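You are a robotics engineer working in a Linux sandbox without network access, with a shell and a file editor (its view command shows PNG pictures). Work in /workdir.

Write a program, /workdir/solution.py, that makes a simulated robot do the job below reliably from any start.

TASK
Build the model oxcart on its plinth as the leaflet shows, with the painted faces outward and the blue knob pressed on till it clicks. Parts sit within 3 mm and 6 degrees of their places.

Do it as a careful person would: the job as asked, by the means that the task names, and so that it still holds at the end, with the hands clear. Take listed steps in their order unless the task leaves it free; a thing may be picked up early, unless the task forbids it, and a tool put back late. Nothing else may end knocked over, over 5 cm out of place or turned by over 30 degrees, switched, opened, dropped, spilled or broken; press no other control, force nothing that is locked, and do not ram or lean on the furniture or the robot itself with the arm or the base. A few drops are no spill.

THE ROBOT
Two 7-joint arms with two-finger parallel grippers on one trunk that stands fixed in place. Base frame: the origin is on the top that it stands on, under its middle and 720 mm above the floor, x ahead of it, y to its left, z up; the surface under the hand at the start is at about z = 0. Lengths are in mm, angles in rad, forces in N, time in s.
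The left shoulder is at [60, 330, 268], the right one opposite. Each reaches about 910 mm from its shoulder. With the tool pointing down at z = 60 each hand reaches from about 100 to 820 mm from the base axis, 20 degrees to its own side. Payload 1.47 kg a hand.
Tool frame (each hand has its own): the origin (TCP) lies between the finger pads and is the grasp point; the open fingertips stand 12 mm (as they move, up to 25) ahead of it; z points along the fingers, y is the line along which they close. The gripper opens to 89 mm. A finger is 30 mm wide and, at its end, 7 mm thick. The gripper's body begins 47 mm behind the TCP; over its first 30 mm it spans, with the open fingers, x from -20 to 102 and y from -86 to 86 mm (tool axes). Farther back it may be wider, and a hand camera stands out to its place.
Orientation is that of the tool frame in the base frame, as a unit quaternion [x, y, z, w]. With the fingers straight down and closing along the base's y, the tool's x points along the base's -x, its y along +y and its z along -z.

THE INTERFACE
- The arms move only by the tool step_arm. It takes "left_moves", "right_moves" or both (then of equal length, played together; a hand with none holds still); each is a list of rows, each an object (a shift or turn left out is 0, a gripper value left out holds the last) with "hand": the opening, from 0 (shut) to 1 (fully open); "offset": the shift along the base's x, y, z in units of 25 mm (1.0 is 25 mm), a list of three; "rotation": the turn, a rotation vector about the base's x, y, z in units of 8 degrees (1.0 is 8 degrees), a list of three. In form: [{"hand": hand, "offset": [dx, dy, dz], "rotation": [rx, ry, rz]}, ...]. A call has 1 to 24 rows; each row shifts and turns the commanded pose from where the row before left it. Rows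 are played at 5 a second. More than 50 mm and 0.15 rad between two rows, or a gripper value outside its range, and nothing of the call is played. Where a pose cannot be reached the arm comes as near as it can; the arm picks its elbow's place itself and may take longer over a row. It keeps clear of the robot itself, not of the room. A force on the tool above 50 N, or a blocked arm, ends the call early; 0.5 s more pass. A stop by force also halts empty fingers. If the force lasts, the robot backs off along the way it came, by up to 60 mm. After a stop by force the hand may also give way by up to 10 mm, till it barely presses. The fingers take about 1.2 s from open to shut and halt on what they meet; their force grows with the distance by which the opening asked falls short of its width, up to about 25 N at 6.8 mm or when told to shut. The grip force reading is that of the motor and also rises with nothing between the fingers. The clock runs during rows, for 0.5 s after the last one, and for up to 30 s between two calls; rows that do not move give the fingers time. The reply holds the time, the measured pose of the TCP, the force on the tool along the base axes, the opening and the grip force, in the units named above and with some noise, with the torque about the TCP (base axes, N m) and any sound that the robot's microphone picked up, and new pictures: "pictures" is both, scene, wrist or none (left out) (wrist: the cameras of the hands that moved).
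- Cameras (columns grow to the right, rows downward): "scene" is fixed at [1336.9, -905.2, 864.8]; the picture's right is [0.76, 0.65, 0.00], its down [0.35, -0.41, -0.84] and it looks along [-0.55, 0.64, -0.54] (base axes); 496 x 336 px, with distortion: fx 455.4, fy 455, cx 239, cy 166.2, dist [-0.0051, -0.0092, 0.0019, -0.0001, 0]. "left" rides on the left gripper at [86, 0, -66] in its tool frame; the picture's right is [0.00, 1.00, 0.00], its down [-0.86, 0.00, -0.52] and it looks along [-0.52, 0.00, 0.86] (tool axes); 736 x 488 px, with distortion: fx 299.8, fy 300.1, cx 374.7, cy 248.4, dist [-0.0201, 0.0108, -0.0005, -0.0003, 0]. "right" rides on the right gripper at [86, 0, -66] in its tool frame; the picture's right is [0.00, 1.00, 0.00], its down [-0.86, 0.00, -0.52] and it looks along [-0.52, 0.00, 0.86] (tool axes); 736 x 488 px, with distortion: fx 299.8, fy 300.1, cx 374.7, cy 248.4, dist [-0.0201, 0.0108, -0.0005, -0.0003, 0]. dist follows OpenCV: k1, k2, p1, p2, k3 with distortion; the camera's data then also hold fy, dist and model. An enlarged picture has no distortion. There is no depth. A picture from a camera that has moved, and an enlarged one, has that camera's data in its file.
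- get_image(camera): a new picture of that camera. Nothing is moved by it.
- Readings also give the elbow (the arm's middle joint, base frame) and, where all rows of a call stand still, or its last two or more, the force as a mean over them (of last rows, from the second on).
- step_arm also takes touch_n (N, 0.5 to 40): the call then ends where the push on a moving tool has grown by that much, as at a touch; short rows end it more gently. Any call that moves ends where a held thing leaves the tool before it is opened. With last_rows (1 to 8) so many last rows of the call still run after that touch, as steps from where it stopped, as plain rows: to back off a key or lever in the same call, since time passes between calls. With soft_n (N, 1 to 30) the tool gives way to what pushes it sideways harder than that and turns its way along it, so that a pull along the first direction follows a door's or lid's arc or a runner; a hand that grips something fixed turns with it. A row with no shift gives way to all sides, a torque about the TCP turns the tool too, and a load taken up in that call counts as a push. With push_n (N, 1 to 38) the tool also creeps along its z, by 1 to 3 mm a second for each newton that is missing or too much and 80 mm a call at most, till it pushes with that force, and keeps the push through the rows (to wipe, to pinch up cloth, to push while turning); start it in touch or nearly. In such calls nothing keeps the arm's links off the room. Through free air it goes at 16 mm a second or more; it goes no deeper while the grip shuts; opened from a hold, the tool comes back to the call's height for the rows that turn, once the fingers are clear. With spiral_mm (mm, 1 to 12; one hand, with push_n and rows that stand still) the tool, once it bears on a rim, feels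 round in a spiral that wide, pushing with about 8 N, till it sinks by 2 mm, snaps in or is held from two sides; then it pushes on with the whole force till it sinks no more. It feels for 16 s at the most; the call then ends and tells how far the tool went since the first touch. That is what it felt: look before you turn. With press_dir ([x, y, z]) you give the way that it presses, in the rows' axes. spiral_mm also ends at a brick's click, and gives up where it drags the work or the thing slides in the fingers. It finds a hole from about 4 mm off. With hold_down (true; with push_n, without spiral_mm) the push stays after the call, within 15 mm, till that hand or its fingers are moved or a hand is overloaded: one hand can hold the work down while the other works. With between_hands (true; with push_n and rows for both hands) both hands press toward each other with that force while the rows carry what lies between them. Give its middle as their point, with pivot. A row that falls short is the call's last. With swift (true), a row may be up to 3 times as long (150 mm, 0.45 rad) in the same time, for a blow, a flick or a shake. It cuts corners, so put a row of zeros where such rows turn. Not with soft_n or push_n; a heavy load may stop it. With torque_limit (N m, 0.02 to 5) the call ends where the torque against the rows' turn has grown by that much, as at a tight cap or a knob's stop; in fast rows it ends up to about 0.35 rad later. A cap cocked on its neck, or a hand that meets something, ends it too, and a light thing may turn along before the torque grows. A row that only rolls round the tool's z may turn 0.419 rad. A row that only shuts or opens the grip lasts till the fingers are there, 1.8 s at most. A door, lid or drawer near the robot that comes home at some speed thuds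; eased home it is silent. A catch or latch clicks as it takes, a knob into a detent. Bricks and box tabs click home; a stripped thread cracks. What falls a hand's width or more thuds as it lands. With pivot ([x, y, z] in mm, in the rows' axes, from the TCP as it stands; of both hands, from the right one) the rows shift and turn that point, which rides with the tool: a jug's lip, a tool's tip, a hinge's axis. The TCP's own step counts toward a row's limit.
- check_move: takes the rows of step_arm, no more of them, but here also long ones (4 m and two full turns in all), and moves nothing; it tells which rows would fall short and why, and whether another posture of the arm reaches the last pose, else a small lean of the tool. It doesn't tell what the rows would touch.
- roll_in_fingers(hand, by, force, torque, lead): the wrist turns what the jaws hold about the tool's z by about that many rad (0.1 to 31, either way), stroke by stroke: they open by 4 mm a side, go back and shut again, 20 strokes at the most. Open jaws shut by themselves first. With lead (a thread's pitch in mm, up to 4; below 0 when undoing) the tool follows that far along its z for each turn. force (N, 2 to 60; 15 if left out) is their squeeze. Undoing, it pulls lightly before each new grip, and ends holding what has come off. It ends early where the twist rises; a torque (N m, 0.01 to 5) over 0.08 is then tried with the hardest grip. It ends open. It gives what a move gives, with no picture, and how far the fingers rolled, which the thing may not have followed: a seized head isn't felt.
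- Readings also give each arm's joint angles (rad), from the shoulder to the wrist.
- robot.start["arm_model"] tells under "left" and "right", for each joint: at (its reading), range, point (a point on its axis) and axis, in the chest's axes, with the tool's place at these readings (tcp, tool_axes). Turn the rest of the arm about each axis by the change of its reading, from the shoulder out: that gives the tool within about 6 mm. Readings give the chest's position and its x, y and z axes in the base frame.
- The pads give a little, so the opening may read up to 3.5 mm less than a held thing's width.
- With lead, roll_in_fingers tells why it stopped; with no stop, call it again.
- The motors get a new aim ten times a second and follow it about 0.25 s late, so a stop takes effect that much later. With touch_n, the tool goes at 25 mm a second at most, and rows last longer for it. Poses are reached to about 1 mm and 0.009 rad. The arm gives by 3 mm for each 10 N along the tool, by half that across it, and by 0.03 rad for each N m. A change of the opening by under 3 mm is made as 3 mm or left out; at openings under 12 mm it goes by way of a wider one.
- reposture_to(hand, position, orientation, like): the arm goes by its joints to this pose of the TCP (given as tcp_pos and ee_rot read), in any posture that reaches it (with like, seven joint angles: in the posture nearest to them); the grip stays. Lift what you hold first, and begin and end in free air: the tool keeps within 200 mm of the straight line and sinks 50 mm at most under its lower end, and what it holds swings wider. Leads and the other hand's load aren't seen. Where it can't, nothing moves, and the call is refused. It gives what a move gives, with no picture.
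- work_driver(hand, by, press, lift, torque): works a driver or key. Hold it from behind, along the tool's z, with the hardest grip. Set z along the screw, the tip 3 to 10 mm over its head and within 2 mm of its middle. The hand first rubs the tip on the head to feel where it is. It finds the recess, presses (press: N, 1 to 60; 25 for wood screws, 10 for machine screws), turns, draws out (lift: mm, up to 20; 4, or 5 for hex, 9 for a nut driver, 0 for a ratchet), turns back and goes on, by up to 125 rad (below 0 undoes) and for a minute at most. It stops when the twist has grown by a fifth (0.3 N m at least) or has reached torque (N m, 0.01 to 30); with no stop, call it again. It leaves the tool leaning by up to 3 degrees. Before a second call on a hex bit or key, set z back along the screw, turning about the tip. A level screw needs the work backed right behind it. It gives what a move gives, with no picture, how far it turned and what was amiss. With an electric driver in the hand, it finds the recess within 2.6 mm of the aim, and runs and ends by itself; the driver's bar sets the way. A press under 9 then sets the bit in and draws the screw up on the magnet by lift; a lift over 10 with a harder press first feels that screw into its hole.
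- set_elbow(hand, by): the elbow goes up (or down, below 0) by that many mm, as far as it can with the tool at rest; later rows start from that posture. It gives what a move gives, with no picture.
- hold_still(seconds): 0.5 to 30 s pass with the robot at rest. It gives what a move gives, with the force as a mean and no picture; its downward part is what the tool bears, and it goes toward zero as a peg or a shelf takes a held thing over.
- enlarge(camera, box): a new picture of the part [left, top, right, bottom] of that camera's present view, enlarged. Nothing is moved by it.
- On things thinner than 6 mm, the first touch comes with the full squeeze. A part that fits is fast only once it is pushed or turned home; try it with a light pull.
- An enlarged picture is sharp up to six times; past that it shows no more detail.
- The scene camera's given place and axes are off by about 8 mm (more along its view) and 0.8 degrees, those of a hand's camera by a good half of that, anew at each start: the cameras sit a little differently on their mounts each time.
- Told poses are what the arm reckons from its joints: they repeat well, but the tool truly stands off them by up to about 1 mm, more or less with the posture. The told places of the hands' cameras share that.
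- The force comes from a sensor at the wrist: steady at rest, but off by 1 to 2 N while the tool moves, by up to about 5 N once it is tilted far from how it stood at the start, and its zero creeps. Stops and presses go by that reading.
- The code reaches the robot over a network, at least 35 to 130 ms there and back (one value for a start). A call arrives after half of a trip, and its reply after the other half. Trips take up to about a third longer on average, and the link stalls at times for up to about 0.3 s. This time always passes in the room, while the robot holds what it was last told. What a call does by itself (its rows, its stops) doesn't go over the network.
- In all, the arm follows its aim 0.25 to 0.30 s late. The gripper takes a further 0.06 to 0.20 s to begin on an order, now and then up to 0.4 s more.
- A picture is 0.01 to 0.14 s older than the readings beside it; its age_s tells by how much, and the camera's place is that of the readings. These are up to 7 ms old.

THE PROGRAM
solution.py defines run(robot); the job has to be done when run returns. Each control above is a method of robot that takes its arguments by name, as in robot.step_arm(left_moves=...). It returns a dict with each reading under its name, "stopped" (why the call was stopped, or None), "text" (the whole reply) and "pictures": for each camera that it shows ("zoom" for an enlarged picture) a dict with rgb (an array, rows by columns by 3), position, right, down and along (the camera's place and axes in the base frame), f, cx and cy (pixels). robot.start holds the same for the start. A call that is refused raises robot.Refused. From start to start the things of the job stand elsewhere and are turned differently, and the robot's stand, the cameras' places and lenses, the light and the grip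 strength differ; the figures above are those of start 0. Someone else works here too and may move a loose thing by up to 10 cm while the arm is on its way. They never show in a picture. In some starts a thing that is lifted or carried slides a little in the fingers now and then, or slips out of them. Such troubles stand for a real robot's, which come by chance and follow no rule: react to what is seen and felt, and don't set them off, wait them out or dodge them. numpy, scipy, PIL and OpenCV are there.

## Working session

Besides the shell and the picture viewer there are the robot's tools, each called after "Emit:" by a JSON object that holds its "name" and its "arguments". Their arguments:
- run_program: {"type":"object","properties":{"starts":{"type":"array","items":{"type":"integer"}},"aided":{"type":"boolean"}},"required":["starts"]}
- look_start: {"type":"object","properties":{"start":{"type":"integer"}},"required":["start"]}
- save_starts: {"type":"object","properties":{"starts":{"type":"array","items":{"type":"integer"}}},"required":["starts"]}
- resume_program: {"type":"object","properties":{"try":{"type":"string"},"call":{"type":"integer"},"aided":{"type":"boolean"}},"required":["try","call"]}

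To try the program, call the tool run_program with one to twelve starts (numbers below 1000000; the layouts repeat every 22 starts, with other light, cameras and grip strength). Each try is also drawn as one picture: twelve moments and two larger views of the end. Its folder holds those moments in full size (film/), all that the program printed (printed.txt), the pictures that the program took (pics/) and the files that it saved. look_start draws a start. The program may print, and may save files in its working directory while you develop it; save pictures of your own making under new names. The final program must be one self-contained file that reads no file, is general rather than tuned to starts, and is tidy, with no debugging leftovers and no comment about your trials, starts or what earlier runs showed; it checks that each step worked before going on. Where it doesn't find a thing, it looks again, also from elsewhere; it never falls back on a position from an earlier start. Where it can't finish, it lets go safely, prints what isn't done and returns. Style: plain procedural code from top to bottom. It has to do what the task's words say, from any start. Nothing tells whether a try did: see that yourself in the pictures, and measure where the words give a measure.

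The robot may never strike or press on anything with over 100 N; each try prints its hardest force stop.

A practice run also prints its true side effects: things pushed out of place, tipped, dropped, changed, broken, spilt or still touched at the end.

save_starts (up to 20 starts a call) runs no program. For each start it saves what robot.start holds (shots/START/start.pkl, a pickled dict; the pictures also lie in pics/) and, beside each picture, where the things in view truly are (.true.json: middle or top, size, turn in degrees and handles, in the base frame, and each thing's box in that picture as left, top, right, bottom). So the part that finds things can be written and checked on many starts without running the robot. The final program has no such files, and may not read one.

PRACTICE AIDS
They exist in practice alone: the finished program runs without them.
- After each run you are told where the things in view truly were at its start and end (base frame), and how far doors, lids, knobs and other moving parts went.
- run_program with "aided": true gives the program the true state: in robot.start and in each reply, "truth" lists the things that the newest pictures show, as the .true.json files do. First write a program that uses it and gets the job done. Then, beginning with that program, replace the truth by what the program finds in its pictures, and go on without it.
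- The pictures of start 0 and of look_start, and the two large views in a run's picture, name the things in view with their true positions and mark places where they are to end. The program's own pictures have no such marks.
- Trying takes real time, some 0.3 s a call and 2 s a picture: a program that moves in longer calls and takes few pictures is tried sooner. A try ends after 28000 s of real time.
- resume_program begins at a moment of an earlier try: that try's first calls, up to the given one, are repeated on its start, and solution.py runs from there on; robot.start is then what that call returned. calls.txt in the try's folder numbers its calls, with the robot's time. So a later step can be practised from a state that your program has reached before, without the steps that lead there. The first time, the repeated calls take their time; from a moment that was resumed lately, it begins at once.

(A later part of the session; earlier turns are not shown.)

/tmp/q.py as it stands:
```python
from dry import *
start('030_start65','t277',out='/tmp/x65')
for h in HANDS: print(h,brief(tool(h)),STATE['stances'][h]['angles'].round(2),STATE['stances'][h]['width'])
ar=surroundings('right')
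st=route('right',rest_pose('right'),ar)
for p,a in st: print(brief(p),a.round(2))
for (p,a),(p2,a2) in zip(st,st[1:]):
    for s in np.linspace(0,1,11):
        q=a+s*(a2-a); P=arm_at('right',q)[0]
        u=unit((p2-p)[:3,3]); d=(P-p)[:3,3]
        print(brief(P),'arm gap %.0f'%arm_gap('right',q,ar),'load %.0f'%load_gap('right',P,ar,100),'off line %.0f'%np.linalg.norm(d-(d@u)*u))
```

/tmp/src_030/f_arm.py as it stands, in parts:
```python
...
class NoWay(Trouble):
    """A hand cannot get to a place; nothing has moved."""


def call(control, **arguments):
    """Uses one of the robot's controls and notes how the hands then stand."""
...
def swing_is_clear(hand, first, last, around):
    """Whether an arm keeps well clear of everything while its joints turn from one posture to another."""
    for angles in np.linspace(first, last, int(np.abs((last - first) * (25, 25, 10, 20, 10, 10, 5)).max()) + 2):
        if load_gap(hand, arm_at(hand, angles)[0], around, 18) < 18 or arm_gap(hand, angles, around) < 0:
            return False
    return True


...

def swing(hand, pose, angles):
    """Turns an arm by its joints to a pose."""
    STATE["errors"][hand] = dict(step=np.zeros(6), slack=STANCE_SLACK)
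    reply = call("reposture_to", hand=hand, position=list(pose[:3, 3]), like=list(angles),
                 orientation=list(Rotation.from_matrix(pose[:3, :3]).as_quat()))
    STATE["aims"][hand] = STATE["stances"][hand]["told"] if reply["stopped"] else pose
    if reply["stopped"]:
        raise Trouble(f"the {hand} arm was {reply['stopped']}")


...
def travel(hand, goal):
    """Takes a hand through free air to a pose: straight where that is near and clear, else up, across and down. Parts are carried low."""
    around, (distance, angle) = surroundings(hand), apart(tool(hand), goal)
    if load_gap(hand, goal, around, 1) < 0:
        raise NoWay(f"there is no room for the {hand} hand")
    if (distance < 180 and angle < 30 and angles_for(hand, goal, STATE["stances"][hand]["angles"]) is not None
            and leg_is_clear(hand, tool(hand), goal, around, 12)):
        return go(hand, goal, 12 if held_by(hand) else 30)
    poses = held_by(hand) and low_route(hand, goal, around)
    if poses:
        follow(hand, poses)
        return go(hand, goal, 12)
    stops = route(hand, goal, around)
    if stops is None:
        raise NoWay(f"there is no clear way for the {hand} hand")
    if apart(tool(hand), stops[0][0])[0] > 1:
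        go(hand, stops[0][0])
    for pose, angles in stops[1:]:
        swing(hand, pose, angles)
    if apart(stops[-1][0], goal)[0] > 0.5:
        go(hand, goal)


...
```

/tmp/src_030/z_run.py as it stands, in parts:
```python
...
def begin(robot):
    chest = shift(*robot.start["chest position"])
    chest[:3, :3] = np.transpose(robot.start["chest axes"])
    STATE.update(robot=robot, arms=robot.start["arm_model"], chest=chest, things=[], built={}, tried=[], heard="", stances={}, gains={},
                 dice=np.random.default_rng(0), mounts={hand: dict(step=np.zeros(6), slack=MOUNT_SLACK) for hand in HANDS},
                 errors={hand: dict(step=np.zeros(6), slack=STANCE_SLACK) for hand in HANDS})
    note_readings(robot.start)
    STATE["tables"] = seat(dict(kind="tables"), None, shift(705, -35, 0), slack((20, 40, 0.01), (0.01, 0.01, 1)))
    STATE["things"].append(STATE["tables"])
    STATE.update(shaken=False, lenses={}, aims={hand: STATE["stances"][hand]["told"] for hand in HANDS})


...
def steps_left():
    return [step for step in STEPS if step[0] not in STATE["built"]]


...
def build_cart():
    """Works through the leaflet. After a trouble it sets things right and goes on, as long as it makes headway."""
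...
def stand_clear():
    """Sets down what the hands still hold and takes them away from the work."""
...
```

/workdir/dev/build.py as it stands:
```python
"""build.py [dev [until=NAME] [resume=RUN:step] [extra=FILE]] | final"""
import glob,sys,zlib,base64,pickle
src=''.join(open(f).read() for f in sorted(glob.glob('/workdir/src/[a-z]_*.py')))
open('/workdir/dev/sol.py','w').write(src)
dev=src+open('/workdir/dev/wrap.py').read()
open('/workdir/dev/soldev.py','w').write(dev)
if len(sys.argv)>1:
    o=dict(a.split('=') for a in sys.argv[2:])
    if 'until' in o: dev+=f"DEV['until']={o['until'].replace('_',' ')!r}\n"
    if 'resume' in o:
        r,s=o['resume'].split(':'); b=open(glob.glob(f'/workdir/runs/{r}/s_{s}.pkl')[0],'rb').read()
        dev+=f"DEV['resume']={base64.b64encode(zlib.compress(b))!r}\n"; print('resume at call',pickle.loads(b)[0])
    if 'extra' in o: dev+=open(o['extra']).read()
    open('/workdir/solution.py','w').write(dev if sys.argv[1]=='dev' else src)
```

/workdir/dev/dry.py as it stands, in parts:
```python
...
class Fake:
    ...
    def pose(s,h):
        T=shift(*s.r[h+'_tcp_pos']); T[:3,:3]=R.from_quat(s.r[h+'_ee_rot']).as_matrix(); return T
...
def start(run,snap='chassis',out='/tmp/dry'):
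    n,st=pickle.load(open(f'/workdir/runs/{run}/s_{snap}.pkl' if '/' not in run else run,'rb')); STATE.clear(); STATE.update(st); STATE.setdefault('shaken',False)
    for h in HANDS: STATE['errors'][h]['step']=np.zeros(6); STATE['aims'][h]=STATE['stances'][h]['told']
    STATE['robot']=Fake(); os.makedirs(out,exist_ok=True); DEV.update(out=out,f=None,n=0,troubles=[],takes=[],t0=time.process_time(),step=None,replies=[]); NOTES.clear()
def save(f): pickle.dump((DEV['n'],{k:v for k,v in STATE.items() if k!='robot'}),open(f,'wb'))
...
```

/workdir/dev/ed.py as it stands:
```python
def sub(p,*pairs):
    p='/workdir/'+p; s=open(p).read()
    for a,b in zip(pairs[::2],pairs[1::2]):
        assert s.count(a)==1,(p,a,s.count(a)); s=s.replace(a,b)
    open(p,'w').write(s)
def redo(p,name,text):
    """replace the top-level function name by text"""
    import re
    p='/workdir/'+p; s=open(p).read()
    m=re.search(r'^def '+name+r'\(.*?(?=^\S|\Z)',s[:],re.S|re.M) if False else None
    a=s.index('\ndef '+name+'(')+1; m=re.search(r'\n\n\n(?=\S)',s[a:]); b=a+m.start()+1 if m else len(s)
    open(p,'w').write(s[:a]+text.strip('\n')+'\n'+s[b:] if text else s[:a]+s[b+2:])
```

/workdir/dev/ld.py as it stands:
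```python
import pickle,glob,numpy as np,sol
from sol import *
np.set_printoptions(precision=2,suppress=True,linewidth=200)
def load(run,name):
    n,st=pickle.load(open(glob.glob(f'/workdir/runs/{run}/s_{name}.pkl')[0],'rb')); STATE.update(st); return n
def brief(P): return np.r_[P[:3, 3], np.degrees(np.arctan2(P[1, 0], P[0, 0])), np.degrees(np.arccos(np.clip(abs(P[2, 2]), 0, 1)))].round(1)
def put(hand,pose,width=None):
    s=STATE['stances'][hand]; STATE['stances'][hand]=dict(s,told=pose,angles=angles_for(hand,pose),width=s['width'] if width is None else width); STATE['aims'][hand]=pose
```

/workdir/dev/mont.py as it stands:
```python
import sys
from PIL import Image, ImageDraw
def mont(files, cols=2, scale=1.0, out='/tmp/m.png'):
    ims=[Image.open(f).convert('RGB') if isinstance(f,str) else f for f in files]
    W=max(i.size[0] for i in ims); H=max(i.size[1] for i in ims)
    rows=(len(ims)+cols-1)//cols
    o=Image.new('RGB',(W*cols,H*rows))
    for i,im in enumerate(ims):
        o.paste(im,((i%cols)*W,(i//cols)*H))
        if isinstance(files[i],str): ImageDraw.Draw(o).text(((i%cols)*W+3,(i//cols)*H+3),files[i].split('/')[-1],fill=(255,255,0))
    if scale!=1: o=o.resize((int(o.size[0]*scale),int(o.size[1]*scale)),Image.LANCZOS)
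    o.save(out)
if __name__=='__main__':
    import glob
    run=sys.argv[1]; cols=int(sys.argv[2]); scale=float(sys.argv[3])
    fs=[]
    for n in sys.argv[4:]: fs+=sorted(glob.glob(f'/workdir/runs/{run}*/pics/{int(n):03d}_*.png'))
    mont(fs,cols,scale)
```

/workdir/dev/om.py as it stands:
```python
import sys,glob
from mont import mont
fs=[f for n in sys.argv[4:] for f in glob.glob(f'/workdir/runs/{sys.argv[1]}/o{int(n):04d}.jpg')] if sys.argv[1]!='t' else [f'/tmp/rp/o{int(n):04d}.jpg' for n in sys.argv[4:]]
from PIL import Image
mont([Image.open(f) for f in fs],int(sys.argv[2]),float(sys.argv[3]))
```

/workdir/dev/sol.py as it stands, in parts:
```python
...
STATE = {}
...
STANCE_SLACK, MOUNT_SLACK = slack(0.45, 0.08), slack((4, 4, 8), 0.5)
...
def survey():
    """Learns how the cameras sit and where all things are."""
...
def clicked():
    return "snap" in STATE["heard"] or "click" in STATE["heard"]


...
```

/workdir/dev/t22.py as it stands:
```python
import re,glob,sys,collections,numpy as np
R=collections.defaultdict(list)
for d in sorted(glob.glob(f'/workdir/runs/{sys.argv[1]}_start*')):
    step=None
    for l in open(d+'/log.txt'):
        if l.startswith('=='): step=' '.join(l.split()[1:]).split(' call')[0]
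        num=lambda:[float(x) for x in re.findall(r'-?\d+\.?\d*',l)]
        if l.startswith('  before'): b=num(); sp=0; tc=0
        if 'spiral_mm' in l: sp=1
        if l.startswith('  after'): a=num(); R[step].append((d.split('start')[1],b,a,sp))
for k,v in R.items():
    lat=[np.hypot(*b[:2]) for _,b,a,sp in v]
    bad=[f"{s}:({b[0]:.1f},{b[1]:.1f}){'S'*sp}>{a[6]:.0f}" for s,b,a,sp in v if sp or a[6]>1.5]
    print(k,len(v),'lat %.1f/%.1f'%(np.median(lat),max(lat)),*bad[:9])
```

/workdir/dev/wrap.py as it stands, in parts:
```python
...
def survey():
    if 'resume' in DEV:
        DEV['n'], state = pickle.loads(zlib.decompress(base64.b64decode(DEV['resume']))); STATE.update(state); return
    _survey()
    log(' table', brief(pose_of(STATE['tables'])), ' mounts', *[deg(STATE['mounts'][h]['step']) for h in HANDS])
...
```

```bash
cd /workdir/dev; cat py; cp /tmp/q.py q.py; ./py q.py; for r in 020_start4 024_start18 029_start15; do grep -B3 -A3 refused ../runs/$r/log.txt | cut -c1-170; echo; done
```

```text
#!/bin/bash
PYTHONPATH=/workdir/dev:$PYTHONPATH OMP_NUM_THREADS=1 exec python "$@"
left [ 196.2 -173.8  334.  -179.7   34.9] [ 1.5   0.09  0.06  1.74 -0.63  1.36 -1.42] 88.8
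right [ 409.7 -198.3  159.8   92.3   15.1] [ 0.29 -0.26 -0.05  2.55  0.33  0.83 -1.59] 60.4
[ 409.7 -198.3  159.8   92.3   15.1] [ 0.29 -0.26 -0.05  2.54  0.33  0.84 -1.59]
[ 330. -480.  300.   90.    0.] [-0.51 -0.59  0.    2.36 -0.    1.36 -2.08]
[ 409.7 -198.3  159.8   92.3   15.1] arm gap 30 load 23 off line 0
[ 415.8 -226.   174.2   92.9   14.3] arm gap 40 load 42 off line 14
[ 418.9 -255.   188.4   93.3   13.2] arm gap 50 load 65 off line 25
[ 419.1 -284.7  202.6   93.6   12. ] arm gap 58 load 91 off line 33
[ 416.  -314.8  216.7   93.6   10.7] arm gap 62 load 100 off line 38
[ 409.7 -344.9  230.7   93.5    9.2] arm gap 60 load 100 off line 40
[ 400.2 -374.6  244.6   93.2    7.6] arm gap 61 load 100 off line 39
[ 387.3 -403.4  258.5   92.7    5.8] arm gap 58 load 100 off line 34
[ 371.2 -430.9  272.3   92.     4. ] arm gap 52 load 100 off line 26
[ 352.  -456.6  286.2   91.1    2. ] arm gap 47 load 100 off line 15
[ 330. -480.  300.   90.    0.] arm gap 41 load 100 off line 0
   65 repo r[482.8 -13.5 176.5  -0.    0.3] w16.1 F[-0.4  0.2 -0.5] 
   66 step2 touch_n=12 r[482.5 -14.4 121.3  -0.1   0.3] w16.1 F[-0.4 -0.3 -0.5] 
   67 step3 l[330.  479.5 362.  -90.    0.2] w88.9 F[-0.1  0.5 -0.1] 
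 TROUBLE 67 reposture_to was refused (it found no way there; nothing moved)
   68 repo l[403.9 117.3 264.9 120.   34.9] w88.9 F[ 0.9 -1.   0.4] 
   69 hold l[404.  117.3 265.2 120.   34.9] w88.9 F[ 0.9 -1.   0.3] 
   71 hold l[404.  117.3 265.2 120.   34.9] w88.9 F[ 1.  -1.   0.3] 

   192 step4 touch_n=12 r[440.5  72.3 150.8  90.8  15. ] w12.9 F[ 0.9  0.1 -0.2] 
   193 step1 touch_n=12 r[440.9  74.7 149.8  90.8  15. ] w12.9 F[ 0.9 -0.1 -0.2] 
   194 repo l[346.1 444.7 396.1 -95.3  14. ] w88.8 F[0.5 0.3 0.1] 
 TROUBLE 194 reposture_to was refused (it found no way there; nothing moved)
   195 hold l[346.1 445.1 395.9 -95.2  13.8] w88.8 F[0.3 0.4 0.3] 
   196 step4 touch_n=12 r[440.7  75.1 189.9  90.8  15. ] w12.9 F[ 1.  -0.1 -0.4] 
== left pin call 196 cpu 117

   198 step4 touch_n=12 r[430.3 100.6 149.6  92.6  15.2] w12.9 F[0.3 0.5 0. ] 
   199 step3 l[329.9 480.2 361.6 -90.2   0.1] w88.9 F[-0.3  0.2  0.1] 
   200 repo l[686.3 190.6 396.9 -53.8  11.7] w88.9 F[-0.4  0.2  0. ] 
 TROUBLE 200 reposture_to was refused (it found no way there; nothing moved)
   201 hold l[686.2 190.7 396.9 -53.7  11.7] w88.9 F[-0.2  0.3  0.2] 
   202 step4 touch_n=12 r[429.9 101.2 189.7  92.6  15.2] w12.9 F[ 0.3  0.3 -0.4] 
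== left pin call 202 cpu 212
```

```bash
cd /workdir/dev; cat > endm.py <<'E'
"""endm.py RUN starts…: crops of the final inspection pictures about the cart"""
import sys,glob,re,pickle,numpy as np
from PIL import Image,ImageDraw
run=sys.argv[1]; rows=[]
import json,os
for s in sys.argv[2:]:
    d=f'/workdir/runs/{run}_start{s}'
    fs=sorted(glob.glob(d+'/pics/*.png'),key=lambda f:int(os.path.basename(f).split('_')[0]))[-4:]
    row=[]
    for f in fs:
        im=Image.open(f).convert('RGB'); w,h=im.size
        im=im.crop((w//2-160,h//2-200,w//2+160,h//2+70)); ImageDraw.Draw(im).text((3,3),s,fill=(255,255,0)); row.append(np.clip(np.array(im)*1.3,0,255).astype(np.uint8))
    rows.append(np.concatenate(row,1))
Image.fromarray(np.concatenate(rows,0)).save('/tmp/m.png')
E
ls ../runs/030_start62/pics | tail -9; ./py endm.py 030 62 76 74
```

```text
874_zoom.png
908_right.json
908_right.png
911_right.json
911_right.png
914_right.json
914_right.png
917_right.json
917_right.png
```

View /tmp/m.png

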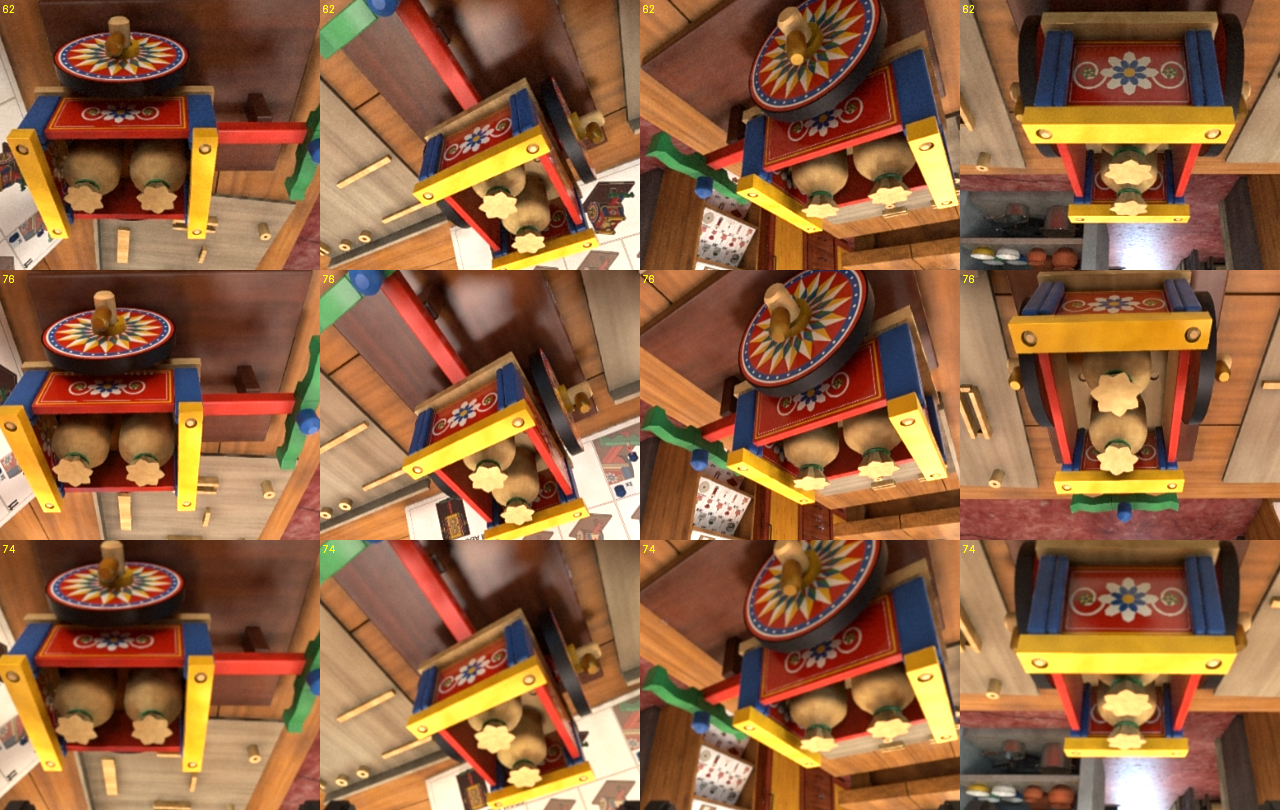

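```bash
cd /workdir/dev; cat ed.py; cat > /tmp/e.py <<'E'
from ed import *
f='/workdir/src/f_arm.py'
sub(f,'''    """A hand cannot get to a place; nothing has moved."""''','''    """A hand cannot get to a place; it stays in free air."""''')
sub(f,'''    """Whether an arm keeps well clear of everything while its joints turn from one posture to another."""
''','''    """Whether an arm keeps well clear of everything while its joints turn from one posture to another."""
    if any(np.abs(np.r_[first, last] - postures).max() < 0.08 for postures in STATE["refused"]):
        return False
''')
sub(f,'''    """Turns an arm by its joints to a pose."""
    STATE["errors"][hand] = dict(step=np.zeros(6), slack=STANCE_SLACK)
    reply = call("reposture_to", hand=hand, position=list(pose[:3, 3]), like=list(angles),
                 orientation=list(Rotation.from_matrix(pose[:3, :3]).as_quat()))
''','''    """Turns an arm by its joints from about the former angles to a pose. A swing that the robot refuses is not planned again."""
    STATE["errors"][hand] = dict(step=np.zeros(6), slack=STANCE_SLACK)
    try:
        reply = call("reposture_to", hand=hand, position=list(pose[:3, 3]), like=list(angles),
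                     orientation=list(Rotation.from_matrix(pose[:3, :3]).as_quat()))
    except Trouble as refusal:
        STATE["refused"] += [np.r_[former, angles], np.r_[angles, former]]
        raise NoWay(f"there is no clear way for the {hand} hand") from refusal
''')
sub(f,'def swing(hand, pose, angles):','def swing(hand, former, pose, angles):')
sub(f,'''    for pose, angles in stops[1:]:
        swing(hand, pose, angles)
''','''    for (_, former), (pose, angles) in zip(stops, stops[1:]):
        swing(hand, former, pose, angles)
''')
sub('/workdir/src/z_run.py','STATE.update(shaken=False, lenses={},','STATE.update(shaken=False, refused=[], lenses={},')
E
PYTHONPATH=. python /tmp/e.py; sed -i "s/STATE.setdefault('shaken',False)/STATE.setdefault('shaken',False); STATE.setdefault('refused',[])/" dry.py; sed -i "s/STATE.update(state); return/STATE.update(state); STATE.setdefault('refused', []); return/" wrap.py; python build.py; ./ev 030_start73 100 | sed -n '10,45p'
```

```text
def sub(p,*pairs):
    p='/workdir/'+p; s=open(p).read()
    for a,b in zip(pairs[::2],pairs[1::2]):
        assert s.count(a)==1,(p,a,s.count(a)); s=s.replace(a,b)
    open(p,'w').write(s)
def redo(p,name,text):
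    """replace the top-level function name by text"""
    import re
    p='/workdir/'+p; s=open(p).read()
    m=re.search(r'^def '+name+r'\(.*?(?=^\S|\Z)',s[:],re.S|re.M) if False else None
    a=s.index('\ndef '+name+'(')+1; m=re.search(r'\n\n\n(?=\S)',s[a:]); b=a+m.start()+1 if m else len(s)
    open(p,'w').write(s[:a]+text.strip('\n')+'\n'+s[b:] if text else s[:a]+s[b+2:])
== left pin call 200 cpu 129
 take pin left [694.5 -25.2 0.2 -123.2 0.8] tool [691.5 -13.3 48.6 101.6 15.4] cost 2.48 open 30.8 cpu 137
 confirm left pin [0.04 -0.33 0.08 0.41 2.04 -0.05] [0.09 -0.08 0.04 0.49 0.53 -0] [0.85 0.72 58]
== right pin call 242 cpu 140
 TROUBLE 252 the pin cannot be gripped where it lies
== right pin call 287 cpu 180
 take pin right [478.4 -160 5.7 162.8 89.8] tool [484.4 -140.8 27.1 -107.2 0.2] cost 4.02 open 19.8 cpu 307
 put_down pin
 TROUBLE 306 no grip was found in which the pin can be set in
== right pin call 307 cpu 312
 take pin right [582.9 -358.9 13.4 135 89.9] tool [584.3 -357.5 34.5 45 0.1] cost 4.04 open 22.7 cpu 356
 take pin HANDOVER left [582.1 -358.9 53.6 134.9 89.7] tool [616.4 -324.8 41.4 45.9 74.7] cost 1.50 open 26.8 cpu 361
 confirm right pin [0.22 0.64 -0.07 -0.69 -1.52 -0.02] [-0.09 0.09 0.26 -0.55 -0.61 0] [0.88 0.59 64]
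== floor call 371 cpu 365
 confirm floor [-0.29 -0.71 0.24 0.35 -0.06 -0.03] [-0.19 -0.39 0.03 0.2 0.12 0] [0.99 0.45 462]
== left side call 460 cpu 369
 take side left [439.9 285.2 20.2 180 0.1] tool [410 285.2 80 -0 0.1] cost 2.28 open 25.6 cpu 374
 confirm left side [0.15 0.25 0.52 -0.19 -0.06 0.01] [0.13 0.26 0.47 -0.14 -0.02 0.02] [0.97 0.82 658]
== right side call 508 cpu 379
 take side left [439.9 334.6 20.1 0.1 0.1] tool [440 334.5 83.8 0.1 0.1] cost 2.25 open 25.6 cpu 384
 confirm right side [0.27 -0.74 0.78 -0.57 -0.07 -0.16] [0.26 -0.34 0.54 -0.3 -0.04 -0.07] [0.95 0.68 563]
== front gate call 551 cpu 390
 take gate left [505.1 383.1 7.9 -0 0.1] tool [505.1 383 55.6 -0 0.1] cost 0.16 open 24.4 cpu 390
 confirm front gate [2.88 -0.47 0.06 -0.07 -2.9 -0.24] [0.07 -0.18 -0.11 0.15 0.03 -0.04] [0.79 0.67 112]
== rear gate call 592 cpu 395
 take gate left [404.8 382.9 7.4 -0.1 0.3] tool [405 383 55.1 -0.1 0.3] cost 0.12 open 24.4 cpu 395
 TROUBLE 606 the left hand was stopped in row 7 (left hand): the held thing left the tool; the commanded pose is now the measured one
 TROUBLE 607 the gate slipped out of the fingers
== rear gate call 619 cpu 399
 take gate left [398.1 354.9 7.6 -174.1 0.4] tool [398.2 355.3 55.3 5.9 0.4] cost 0.12 open 24.4 cpu 399
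 confirm rear gate [-0.29 -0.3 -0.13 0 -0.14 -0.22] [-0.24 -0.15 -0.11 0.09 -0.16 -0.11] [0.79 0.63 109]
== front sack call 664 cpu 407
 take sack left [684.4 344.7 -0.4 -134.1 0.3] tool [684.8 344.6 81.3 45.9 0.3] cost 0.15 open 47 cpu 409
 confirm front sack [-0.16 -0.44 -0.29 -0.1 0.27 -0] [-0.23 -0.41 -0.09 -0.13 0.1 -0] [0.85 0.53 250]
== rear sack call 708 cpu 416
 take sack left [319.2 389.3 -0.3 -163.5 0.2] tool [319.1 389 81.4 -88.5 0.2] cost 0.44 open 47 cpu 418Traceback (most recent call last):
  File "/tmp/e.py", line 3, in <module>
    sub(f,'''    """A hand cannot get to a place; nothing has moved."""''','''    """A hand cannot get to a place; it stays in free air."""''')
    ~~~^^^^^^^^^^^^^^^^^^^^^^^^^^^^^^^^^^^^^^^^^^^^^^^^^^^^^^^^^^^^^^^^^^^^^^^^^^^^^^^^^^^^^^^^^^^^^^^^^^^^^^^^^^^^^^^^^^^^^^^^^^^^^^^^^^^^^^^^
  File "/workdir/dev/ed.py", line 2, in sub
    p='/workdir/'+p; s=open(p).read()
                       ~~~~^^^
FileNotFoundError: [Errno 2] No such file or directory: '/workdir//workdir/src/f_arm.py'
```

```bash
cd /workdir/dev; ./lg 030_start73 232 306 170 | grep -v '^ *[0-9]* hold' | head -80
```

```text
 232 step16 t4 l[439.3 91.4 107.8 82.6 14.8] w12.8 F[-0.4 -0.2 2] 
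 after [0.3 -0.5 0 0.1 -0.2 0] left -1.0
 234 step1 l[439 91.2 106.5 82.6 14.8] w30.8 F[-0.4 -0.2 0.7] 
 236 step6 t12 l[441 105.2 160.3 82.6 14.8] w30.8 F[-0.2 -0.5 -0.1] 
 237 step1 l[441 105.1 160.2 82.6 14.8] w59.6 F[-0.3 -0.5 -0] 
 fit [240, 242] plinth[0 -0.1 -0 -0 -0 0.1][0.98 0.75 201] pin[0.8 0.2 0.8 -1.7 -1 0][0.9 0.76 58]
 confirm left pin [0.04 -0.33 0.08 0.41 2.04 -0.05] [0.09 -0.08 0.04 0.49 0.53 -0] [0.85 0.72 58]
== right pin call 242 cpu 140
 243 repo l[329.7 479.9 300.3 -89.8 0] w59.6 F[-0.2 -0.2 0] 
 244 step1 r[364.6 37.5 335.8 -150 15] w0.0 F[0.2 0.3 -0.3] 
 246 repo r[494 -141.1 123.8 -30 0.2] w0.0 F[0.2 0.1 -0.3] 
 247 step2 t12 r[493.7 -141.4 82.5 -29.9 0.2] w0.0 F[0.2 0.2 -0.1] 
 248 step4 t12 r[494.5 -141.2 41 -29.9 0.2] w0.0 F[0.4 0 -0.1] 
 249 step9 t3 r[494.7 -141.2 38.9 -29.9 0.2] w0.0 F[0 0 0.4] TOUCH
 250 step1 r[495.1 -141.2 38.9 -29.9 0.2] w0.0 F[0 -0.2 2.3] 
 251 step9 r[472.2 -129.1 36.9 -29.9 0.2] w0.0 F[0.3 -0.5 -0.2] 
 252 step4 r[472.8 -128.6 85.8 -29.9 0.2] w0.0 F[0.6 0.2 -0.3] 
 TROUBLE 252 the pin cannot be gripped where it lies
 254 step1 r[472.7 -128.7 85.3 -29.9 0.2] w88.8 F[0.3 0.2 -0.5] 
 256 step6 r[555.5 -185.5 225.3 -29.8 15] w88.8 F[-0.2 -0.1 -0.1] 
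 259 repo r[493.3 -77.2 225.6 90.2 15] w88.8 F[0.1 0 -0.9] 
 262 repo r[425 -268.3 188.5 -120 34.9] w88.8 F[0.6 0.2 -0.7] 
 search pin 3 0.38[479 -159 6 163 90] 0.38[479 -160 6 163 90] 0.38[478 -160 6 163 90] cpu 176
 265 repo r[484.2 -148.6 120.8 -90 14.8] w88.8 F[-0.4 -0.1 -0.1] 
 268 repo r[531.5 -140 118.1 0.2 34.8] w88.8 F[0.2 -0.4 -0.4] 
 269 step1 t12 r[531.3 -140.2 110.6 -0.1 34.8] w88.8 F[-0.2 -0.3 -0.3] 
 272 step1 r[531.6 -140.1 118.1 -0.1 34.7] w88.8 F[0 -0.3 -0.4] 
 273 repo r[484.4 -170.2 117.1 89.9 5] w88.8 F[0.3 0 -0.2] 
 search pin 3 0.55[478 -160 6 163 90] 0.55[478 -160 6 163 90] 0.54[478 -160 6 163 90] cpu 178
 276 repo r[465.7 49.7 289.2 90.2 15.1] w88.8 F[0.1 0.1 -0.5] 
 279 repo r[518.1 -41.6 288.8 -30 15] w88.8 F[-0.2 0.2 -0.5] 
 282 repo r[404.8 -116.4 257 -120 35.3] w88.8 F[0 0.1 -0.6] 
 285 repo r[344 -11.3 256.5 -179.6 35] w88.8 F[0.1 0.1 -0.2] 
 fit [278, 281, 284, 287] plinth[0.6 0.8 -0 0.1 -0.1 0][0.95 0.69 627] pin[-0.9 -0.3 0 0.1 0.1 -0.1][0.89 0.49 59]
 inspect plinth [23.6 -17.2 -0 0 -0.1 -6.4] [0.95 0.69 627]
 inspect chassis [0.1 0 -0.3 -0.1 -0 -1.2] [0.97 0.82 1584]
 inspect left wheel [-0 1.1 -0.3 0.1 -0 1] [0.97 0.74 1078]
 inspect right wheel [-0.1 0.3 -0.3 -0.1 -0 0.4] [0.93 0.65 1074]
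 inspect left pin [0.1 -0.1 -0 0.3 0.5 0] [0.89 0.49 59]
== right pin call 287 cpu 180
 take pin right [478.4 -160 5.7 162.8 89.8] tool [484.4 -140.8 27.1 -107.2 0.2] cost 4.02 open 19.8 cpu 307
 288 step1 r[344.1 -11.1 256.7 -179.7 35] w60.0 F[0.1 0.2 -0.2] 
 290 repo r[484 -141.1 170.2 -107.1 0.3] w60.0 F[-0.1 0.4 -0.4] 
 291 step3 t12 r[484.1 -140.6 81.2 -107 0.3] w60.0 F[0.2 0 -0.4] 
 fit [293] pin[0.4 0.6 -0.1 1.6 -1.4 -0][0.87 0.63 70]
 294 step1 r[484.2 -140.5 81.5 -107 0.3] w20.0 F[0.2 0.1 -0.4] 
 296 step3 t12 r[484.7 -139.6 57.2 -108.6 1.8] w20.0 F[0.3 0 -0.3] 
 297 step10 t6 r[484.7 -141.1 26.6 -108.4 1.8] w20.0 F[0.2 -0.1 -0.3] 
 298 step1 r[484.8 -141.1 26.7 -108.6 1.8] w12.4 F[0.2 -0.1 -0.3] 
 300 step7 t12 r[484.2 -140.6 66.7 -108.6 1.8] w12.4 F[0.3 0.3 -0.9] 
 put_down pin
 301 step22 r[596.4 -345.5 64.6 -135 0.1] w12.4 F[-0.1 0.5 -0.8] 
 302 step1 t12 r[596.7 -344.9 65.1 -135 0.1] w12.4 F[0.1 0.3 -0.7] 
 303 step18 t3 r[596.6 -345.2 34.5 -135 0.1] w12.4 F[0 0 0.3] TOUCH
 304 step1 r[596.6 -345.2 34.5 -135 0.1] w30.4 F[0.2 0.1 -0.1] 
 306 step6 t12 r[596.4 -345 89.5 -135 0.1] w30.4 F[0.1 -0.1 -0.6] 
 TROUBLE 306 no grip was found in which the pin can be set in
```

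```bash
cd /workdir/dev; sed -i "s#/workdir/src/#src/#g" /tmp/e.py; PYTHONPATH=. python /tmp/e.py; python build.py; ./py lint.py; ./ev 030_start76 100 | head -9; ./lg 030_start76 72 128 190 | grep -v '^ *[0-9]* hold' | head -70
```

```text
[True, True] True
unused ['run'] []
== chassis call 50 cpu 194
 take chassis right [400.2 -348.1 26.1 -3.4 0] tool [442.1 -350.6 41.1 -3.4 0] cost 0.00 open 34 cpu 195
 TROUBLE 114 the chassis does not sit in its place
 confirm chassis [1.73 -1.42 0.93 0.7 0.76 0.64] [0 0 0 0 0 0] [0.97 0.84 832]
== chassis call 115 cpu 199
 confirm chassis [0.76 -0.97 -0.2 0.37 0.41 0.83] [0.66 -0.83 -0.25 0.34 0.35 0.74] [0.98 0.85 1271]
== left wheel call 127 cpu 201
 take wheel right [506.4 -439.4 62.4 176.9 0.3] tool [506.3 -439.2 105.3 -3.1 0.3] cost 0.08 open 29.4 cpu 201
 confirm left wheel [0.09 -0.39 -0.64 -0.45 0 -0] [0.1 -0.29 -0.28 -0.41 0 0.04] [0.92 0.59 420]
 72 step3 t12 r[467.5 -85.5 103.4 0.7 0.3] w16.1 F[-0.2 0.3 -0.9] 
 fit [74, 76] plinth[-0.4 0.8 -0 -0.3 -0.3 -0.2][0.79 0.74 202] chassis[0.1 -0 0.3 0.1 -0 -0][0.96 0.81 730]
 77 step1 t12 r[467.6 -84.4 102.3 0.7 0.7] w16.1 F[-0.1 0.3 -0.4] 
 79 step1 t12 r[467 -83.3 102.3 0.7 0.6] w16.1 F[0 0.5 -0.3] 
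 before [-0.5 0.3 -0 0.2 -0.3 -0.1]
 81 step11 t4 r[467.5 -83.1 98.7 0.7 0.6] w16.1 F[-0.2 0.2 0.7] TOUCH
 83 step9 t4 r[467.4 -83.3 98.5 0.7 0.7] w16.1 F[-0.2 -0.4 0.7] TOUCH
 after [-0.3 0.1 -0 0.1 -0.4 -0.2] left 11.8
 85 step1 t12 r[467.4 -83.4 102.9 0.7 0.6] w16.1 F[0 0.2 -0.3] 
 86 step1 t12 r[467.5 -83.4 102.6 0.7 0.6] w16.1 F[-0.2 0.1 -0.3] 
 fit [88, 90] plinth[-0.1 0 -0 -0.1 -0.2 -0.1][0.72 0.74 198] chassis[-0.2 -0 0.4 -0.1 0.1 0][0.96 0.8 702]
 fit [88, 90] plinth[-0.5 0.9 -0.1 -0.1 -0.4 -0.2][0.81 0.74 198] chassis[0 -0 -0.1 -0 0 -0][0.96 0.81 702]
 91 step1 t12 r[467.7 -84.3 101.4 0.7 0.6] w16.1 F[-0.3 0.6 -0.5] 
 93 step1 t12 r[467.7 -84.2 101.6 0.7 0.6] w16.1 F[-0.4 0.6 -0.5] 
 95 step1 t12 r[468.7 -83.7 101.1 0.7 0.6] w16.1 F[-0.5 0.1 -0.6] 
 97 step1 t12 r[468.7 -83.8 101.9 0.7 0.6] w16.1 F[-0.3 0.2 -0.6] 
 99 step1 t12 r[467 -83.1 101.4 0.7 0.6] w16.1 F[-0.2 0.6 -1.1] 
 before [-0 1.3 -0 0.1 -0.3 -0]
 101 step11 t4 r[467.7 -83.8 98 0.7 0.7] w16.1 F[0.4 -0.9 0] TOUCH
 103 step9 t4 r[467.9 -84 97.8 0.8 0.7] w16.1 F[0 -0.6 0.2] TOUCH
 105 step1 push_n=8 spiral_mm=1 r[468.4 -85.3 86.7 1.6 0.3] w16.1 F[-0.8 -1 4.5] stopped in row 1 (right hand): it sank and bears again, or is held from two sides; the commanded pose is now 
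 after [-2 0.2 -0 0.6 -0.3 -0.9] left 0.1
 106 step1 r[468.5 -85.2 86.6 1.7 0.3] w34.0 F[0.1 0.4 -0] 
 108 step6 t12 r[468.4 -85.5 142 1.7 0.3] w34.0 F[-0.3 0 -0.1] 
 109 step1 r[468.5 -85.5 141.9 1.7 0.3] w60.0 F[-0.3 0 0] 
 fit [112, 114] plinth[-0.7 -0 -0 -0 -0.2 0.1][0.74 0.72 207] chassis[0.4 0.1 0.4 0.1 0.3 0.1][0.97 0.84 832]
 fit [112, 114] plinth[-0.2 0.8 -0 -0.2 -0.2 -0.5][0.79 0.73 206] chassis[-0.5 2 -0.2 -0.3 -0.2 -0.7][0.97 0.84 832]
 TROUBLE 114 the chassis does not sit in its place
 confirm chassis [1.73 -1.42 0.93 0.7 0.76 0.64] [0 0 0 0 0 0] [0.97 0.84 832]
== chassis call 115 cpu 199
 116 repo l[330.6 479.5 300.1 -90.2 0.1] w88.8 F[0.7 0.5 0.9] 
 117 step1 r[468.4 -85.5 142.2 1.7 0.3] w88.8 F[-0.4 -0 0.1] 
 119 step4 r[541.7 -83.8 225.3 0 14.8] w88.8 F[-0.3 0.2 0.3] 
 122 repo r[502 -62.2 224.7 120 14.8] w88.8 F[0 0.2 -0.2] 
 125 repo r[502.1 -106.5 224.4 -120.2 15.1] w88.8 F[-0.2 0.3 0.4] 
 fit [121, 124, 127] plinth[-0.6 0.7 -0 0.2 0.5 -0.2][0.94 0.77 342] chassis[-0.9 1 -0.7 -0.1 0.2 0][0.98 0.84 1271]
 confirm chassis [0.76 -0.97 -0.2 0.37 0.41 0.83] [0.66 -0.83 -0.25 0.34 0.35 0.74] [0.98 0.85 1271]
== left wheel call 127 cpu 201
 take wheel right [506.4 -439.4 62.4 176.9 0.3] tool [506.3 -439.2 105.3 -3.1 0.3] cost 0.08 open 29.4 cpu 201
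 128 step1 r[502.3 -106.4 224.7 -120 15.1] w60.0 F[-0.2 0.4 0.6] 
```

```bash
cd /workdir/dev; ./py t22.py 030 | head -60
```

```text
chassis 13 lat 0.6/1.3 76:(-0.5,0.3)>12 76:(-0.0,1.3)S>0
left wheel 24 lat 0.4/1.4
right wheel 24 lat 0.4/1.1
left pin 12 lat 0.9/1.6
right pin 12 lat 0.9/2.1
left side 11 lat 1.0/2.0
right side 11 lat 0.9/2.0
front gate 11 lat 1.2/1.9
rear gate 11 lat 0.7/1.6 76:(0.5,0.0)>2 79:(-0.7,1.1)>4
front sack 11 lat 1.1/1.9
rear sack 11 lat 1.1/1.6
front bar 11 lat 1.1/1.7
rear bar 11 lat 1.0/1.8
yoke 11 lat 1.2/1.8 61:(-0.4,-0.1)S>0 63:(-0.4,-1.0)S>0 64:(0.3,0.5)S>1 73:(1.2,0.2)S>1
knob 11 lat 0.6/1.5 59:(0.3,0.4)S>-0 61:(-0.0,-0.2)S>-0 62:(0.1,0.6)S>0 63:(-0.9,-0.7)S>1 64:(0.1,0.2)S>-0 73:(-0.4,0.4)>2 74:(-0.0,-0.0)>2 76:(-0.7,1.2)S>0 77:(1.1,0.0)S>2
```

```bash
cd /workdir/dev; ./lg 030_start59 541 580 170 | grep -v '^ *[0-9]* hold' | head -44; echo; ./lg 030_start74 478 512 190 | grep -v '^ *[0-9]* hold' | head -34
```

```text
 541 repo r[341.8 -481.6 299.9 89.8 0.2] w88.5 F[0 -0.3 0] 
 542 step1 t12 r[330.4 -480 299.5 89.8 0.2] w88.5 F[0.1 -0.1 0.1] 
 543 step1 l[372.2 1.6 220.7 -89.2 0.1] w60.1 F[-0.1 0.4 -0.2] 
 544 repo l[644.9 465.2 170.5 5.8 0.6] w60.1 F[0 1.2 -0.7] 
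 545 step2 t12 l[645.5 463.6 136.6 6 0.6] w60.1 F[0.2 0.5 -0.2] 
 fit [547] sack[0.1 0.6 -0.5 -0 0 0][0.7 0.79 130]
 548 step1 l[645.4 463.6 136.8 6 0.6] w46.8 F[0.2 0.4 -0.2] 
 550 step3 t12 l[645 462.2 111 6 0.6] w46.8 F[-0.1 0.6 0] 
 551 step11 t6 l[645.2 462.3 80.9 6 0.5] w46.8 F[0.2 0.7 -0.2] 
 552 step1 l[645.1 462 82.1 6 0.6] w0.0 F[0.3 0.5 -0.2] 
 554 step1 l[645.1 462 82 6 0.6] w46.8 F[0.4 0.5 -0.2] 
 556 step5 t12 l[644.4 462.6 137.2 6 0.6] w46.8 F[-0.1 0.5 -0.3] 
 TROUBLE 556 the sack did not come between the fingers
 558 step1 l[644.3 463.1 136.5 6 0.6] w88.5 F[-0.1 0.6 -0.3] 
 560 repo l[682.7 399.7 225.9 -60.2 15.1] w88.5 F[0.4 0.1 0] 
 563 repo l[574.3 462.5 225.3 180 15.1] w88.5 F[0.2 0.5 -0.1] 
 566 repo l[577.7 342.8 188.8 -119.8 35] w88.5 F[0 0.5 -0.1] 
 search sack 3 0.71[595 500 0 -164 0] 0.70[595 500 0 -132 0] 0.69[595 500 0 -158 0] cpu 190
== front sack call 568 cpu 190
 take sack left [595.2 499.9 0.3 -164.1 0.2] tool [595.4 499.7 82 15.9 0.2] cost 0.12 open 47 cpu 190
 569 step1 l[577.6 343.1 188.8 -119.8 35] w60.5 F[0.1 0.7 -0.1] 
 571 repo l[596.2 499.8 136.9 15.9 0.2] w60.5 F[0.1 0.1 0] 
 fit [573] sack[-0.2 1.1 -0.6 0.4 0.2 0][0.76 0.72 129]
 574 step1 l[596.2 499.6 136.8 15.9 0.2] w46.4 F[0.1 0.2 -0.2] 
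 576 step3 t12 l[595.7 499.7 111 16 0.5] w46.4 F[0.1 0.8 -0.3] 
 577 step11 t6 l[596.1 499.8 81.5 15.9 0.5] w46.4 F[0.1 0.6 -0.2] 
 578 step1 l[595.7 499.6 81.9 15.9 0.5] w27.7 F[0.5 0.7 0.3] 
 580 step11 t12 l[595.3 499.3 142.7 15.9 0.5] w27.7 F[0.3 0.6 -1] 

 fit [478, 480] plinth[-0.2 0 0 -0 -0 0][0.96 0.67 190] gate[-0 0.1 -0.4 0 -0.2 -0][0.96 0.59 171]
 481 step1 t12 l[499.2 -82.7 200.1 -89.7 0.5] w6.0 F[0.7 -0.4 -1.3] 
 483 step1 t12 l[499 -81.4 200 -89.7 0.5] w6.0 F[0.8 -0.1 -1.3] 
 before [-0.8 -0.9 -0 -0.1 -0.1 -0]
 485 step24 t4 l[498.1 -81.9 164 -89.7 0.5] w6.0 F[1 -0.3 -1] 
 486 step17 t4 l[498.8 -82.7 140.7 -89.9 0.2] w6.0 F[0.5 -0.6 2] 
 after [-2.1 -0.7 -0 -0 0.1 0.1] left 0.5
 488 step1 l[498.5 -81.6 138.6 -89.9 0.2] w23.9 F[0.9 -0.3 -0.3] 
 490 step6 t12 l[498.1 -82.8 194 -89.9 0.2] w23.9 F[0.7 -0.6 -1] 
 491 step1 l[498.1 -82.7 193.9 -89.9 0.2] w60.0 F[0.7 -0.6 -1] 
 fit [494, 496] plinth[0 -0.1 -0 -0 0 -0][0.96 0.64 162] gate[-0.3 3.1 -0.3 3.2 0.1 -0.1][0.97 0.7 114]
 TROUBLE 496 the front gate does not sit in its place
 confirm front gate [3.27 -1.07 -0.01 -0.02 -3.02 -0.23] [0 0 0 0 0 0] [0.97 0.7 114]
== front gate call 497 cpu 171
 498 repo l[329.2 479.8 299.6 -90 0.3] w60.0 F[0.9 -0.2 -0.8] 
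 499 repo r[500.7 -55.8 261.4 90 15] w88.8 F[0.9 -0.1 0.4] 
 502 repo r[499.9 -108.1 261.9 -90.2 15.2] w88.8 F[0.1 -0.1 0.1] 
 505 repo r[428.3 -82.3 244.1 -179.9 35.2] w88.8 F[0.7 -0.5 0.2] 
 fit [501, 504, 507] plinth[-0.1 -0.4 -0 -0.1 0 0.1][0.93 0.7 129] gate[0.1 0.6 -0.1 0.4 0.1 0.2][0.81 0.72 161]
 confirm front gate [3.84 -0.93 0.01 0.03 -3.45 -0.02] [0.3 -0.42 -0.11 0.02 0.25 -0.08] [0.96 0.67 193]
== rear gate call 507 cpu 173
 take gate left [398.2 316.5 7.8 -1.4 0.5] tool [398.3 316.2 55.5 -1.4 0.5] cost 0.33 open 24.4 cpu 174
 508 repo r[330 -480.4 300.4 90 0.1] w88.8 F[0.6 0.4 0.2] 
 509 repo l[398.7 315.1 121.1 -1.4 0.5] w60.0 F[1 -0.3 -0.5] 
 510 step1 t12 l[398.2 315.7 110.8 -1.5 0.5] w60.0 F[1 -0.6 -0.9] 
 fit [512] body_tray[0.8 -0.2 0.2 -0 0 0.1][0.94 0.81 352] gate[0.7 1.1 0.1 1.3 -0.3 -0.8][0.94 0.76 114]
```

```bash
cd /workdir/dev; python om.py 030_start74 2 0.85 494 496; cat vw.py | head -40
```

```text
"""views of an earlier run, offline"""
from ld import *
import json
from PIL import Image
_R={}
def replies(run):
    if run not in _R:
        d=glob.glob(f'/workdir/runs/{run}')[0]; n0,st,reps,_=pickle.load(open(d+'/replies.pkl','rb')); _R[run]=d,n0,reps
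    return _R[run]
def picture_calls(run,a=0,b=10**9):
    d,n0,reps=replies(run); return [n0+i+1 for i,(c,r) in enumerate(reps) if c in('get_image','enlarge') and a<=n0+i+1<=b]
def view(run,n):
    d,n0,reps=replies(run); i=n-n0-1
    STATE['errors']={h:dict(step=np.zeros(6),slack=STANCE_SLACK) for h in HANDS}
    for c,r in reps[max(0,i-3):i+1]: note_readings(r)
    (cam,p),=reps[i][1]['pictures'].items()
    pc=picture_calls(run); f=sorted(glob.glob(f'{d}/pics/*.png'),key=lambda f:int(f.split('/')[-1].split('_')[0]))[pc.index(n)-len(pc)]
    hand=cam if cam in HANDS else min(HANDS,key=lambda h:np.linalg.norm(carry(tool(h),CAMERA_AT)-p['position']))
    v=make_view(hand,dict(p,rgb=np.array(Image.open(f).convert('RGB'))),STATE['stances']); v['n']=n; return v
def draw(v,things,gain=1.2):
    im=np.clip(v['rgb']*gain,0,255).astype(np.uint8)
    for t in things:
        line=seen_outline(t,v)
        if line is None: continue
        for p in project(v,inverse(camera_pose(v))@pose_of(t,v['stances']),line['points']): cv2.circle(im,tuple((p*16).round().astype(int)),10,(0,255,255),-1,cv2.LINE_AA,4)
    cv2.putText(im,str(v['n']),(3,15),0,0.55,(255,255,0)); return Image.fromarray(im)
def upgrade(y=-35):
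    if 'tables' not in STATE:
        STATE['tables']=seat(dict(kind='tables'),None,shift(705,y,0),slack((20,40,0.01),(0.01,0.01,1))); STATE['things'].insert(0,STATE['tables'])
    STATE.setdefault('tried',[]); STATE.setdefault('heard','')
```

View /tmp/m.png

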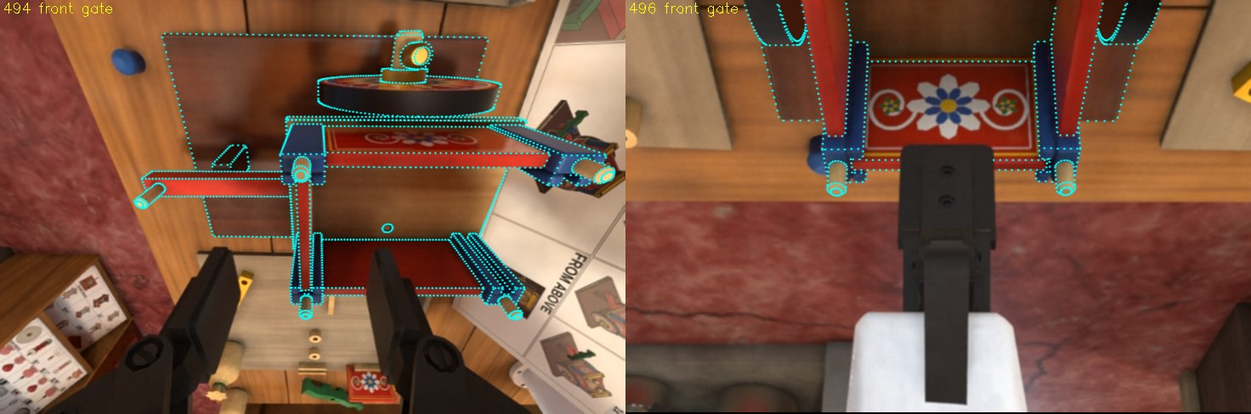

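```bash
cd /workdir/runs; grep -h TROUBLE 02[3-8]_*/log.txt 030_*/log.txt | sed -E 's/ TROUBLE [0-9]+ //; s/row [0-9]+/row N/; s/(left|right) (hand|arm)/H/g' | cut -c1-90 | sort | uniq -c | sort -rn | head -40; ls -d 0*_* | sed 's/_.*//' | uniq -c | tr '\n' ' '
```

```text
     13 reposture_to was refused (it found no way there; nothing moved)
     11 the knob did not come between the fingers
     11 the gate cannot be gripped as it seems to lie
      7 the H was stopped in row N (H): the held thing left the tool; the commanded pose is now th
      6 the gate does not go into its place
      5 the pin is not where it was
      4 the sack is not where it was
      3 the side cannot be gripped as it seems to lie
      3 a sack is nowhere to be seen
      2 the wheel slipped out of the fingers
      2 the side slipped out of the fingers
      2 the sack did not come between the fingers
      2 the gate slipped out of the fingers
      2 the gate is not to be seen in its place
      2 the front sack does not sit in its place
      2 the front gate does not sit in its place
      2 no grip was found in which the pin can be set in
      2 no grip was found in which the knob can be set in
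      1 there is no clear way for the H
      1 the yoke slipped out of the fingers
      1 the yoke lay askew in the fingers
      1 the side is not to be seen in its place
      1 the sack is not to be seen in its place
      1 the rear sack does not sit in its place
      1 the rear gate does not sit in its place
      1 the pin is not to be seen in its place
      1 the pin cannot be gripped where it lies
      1 the left side does not sit in its place
      1 the gate did not come between the fingers
      1 the chassis does not sit in its place
      1 the bar is not to be seen in its place
      1 the bar did not come between the fingers
      1 the H does not reach its place
      1 a bar is nowhere to be seen
      1 002       1 003       1 004       1 005      10 006       1 007       1 008       1 009       1 010       1 011       1 012       1 013       1 014       1 015       1 016       1 017       1 018       1 019       3 020       1 021      10 022      12 024       1 025       1 026       1 027      12 028      12 029      12 030 
```

```bash
cd /workdir/dev; cat > /tmp/e.py <<'E'
from ed import *
redo('src/z_run.py','run','''
def run(robot):
    begin(robot)
    try:
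        survey()
        build_cart()
        print("The oxcart is built and the knob has clicked.")
    except (Trouble, ArithmeticError, LookupError, ValueError) as trouble:
        undone = [name for name, _, _ in steps_left()] + ["the knob's click"] * (not clicked())
        print(f"Stopped: {trouble}. Not done: {', '.join(undone) or 'the last check'}.")
    stand_clear()
''')
E
PYTHONPATH=. python /tmp/e.py; python build.py dev resume=030_start65:floor until=left_side
```

```text
resume at call 277
```

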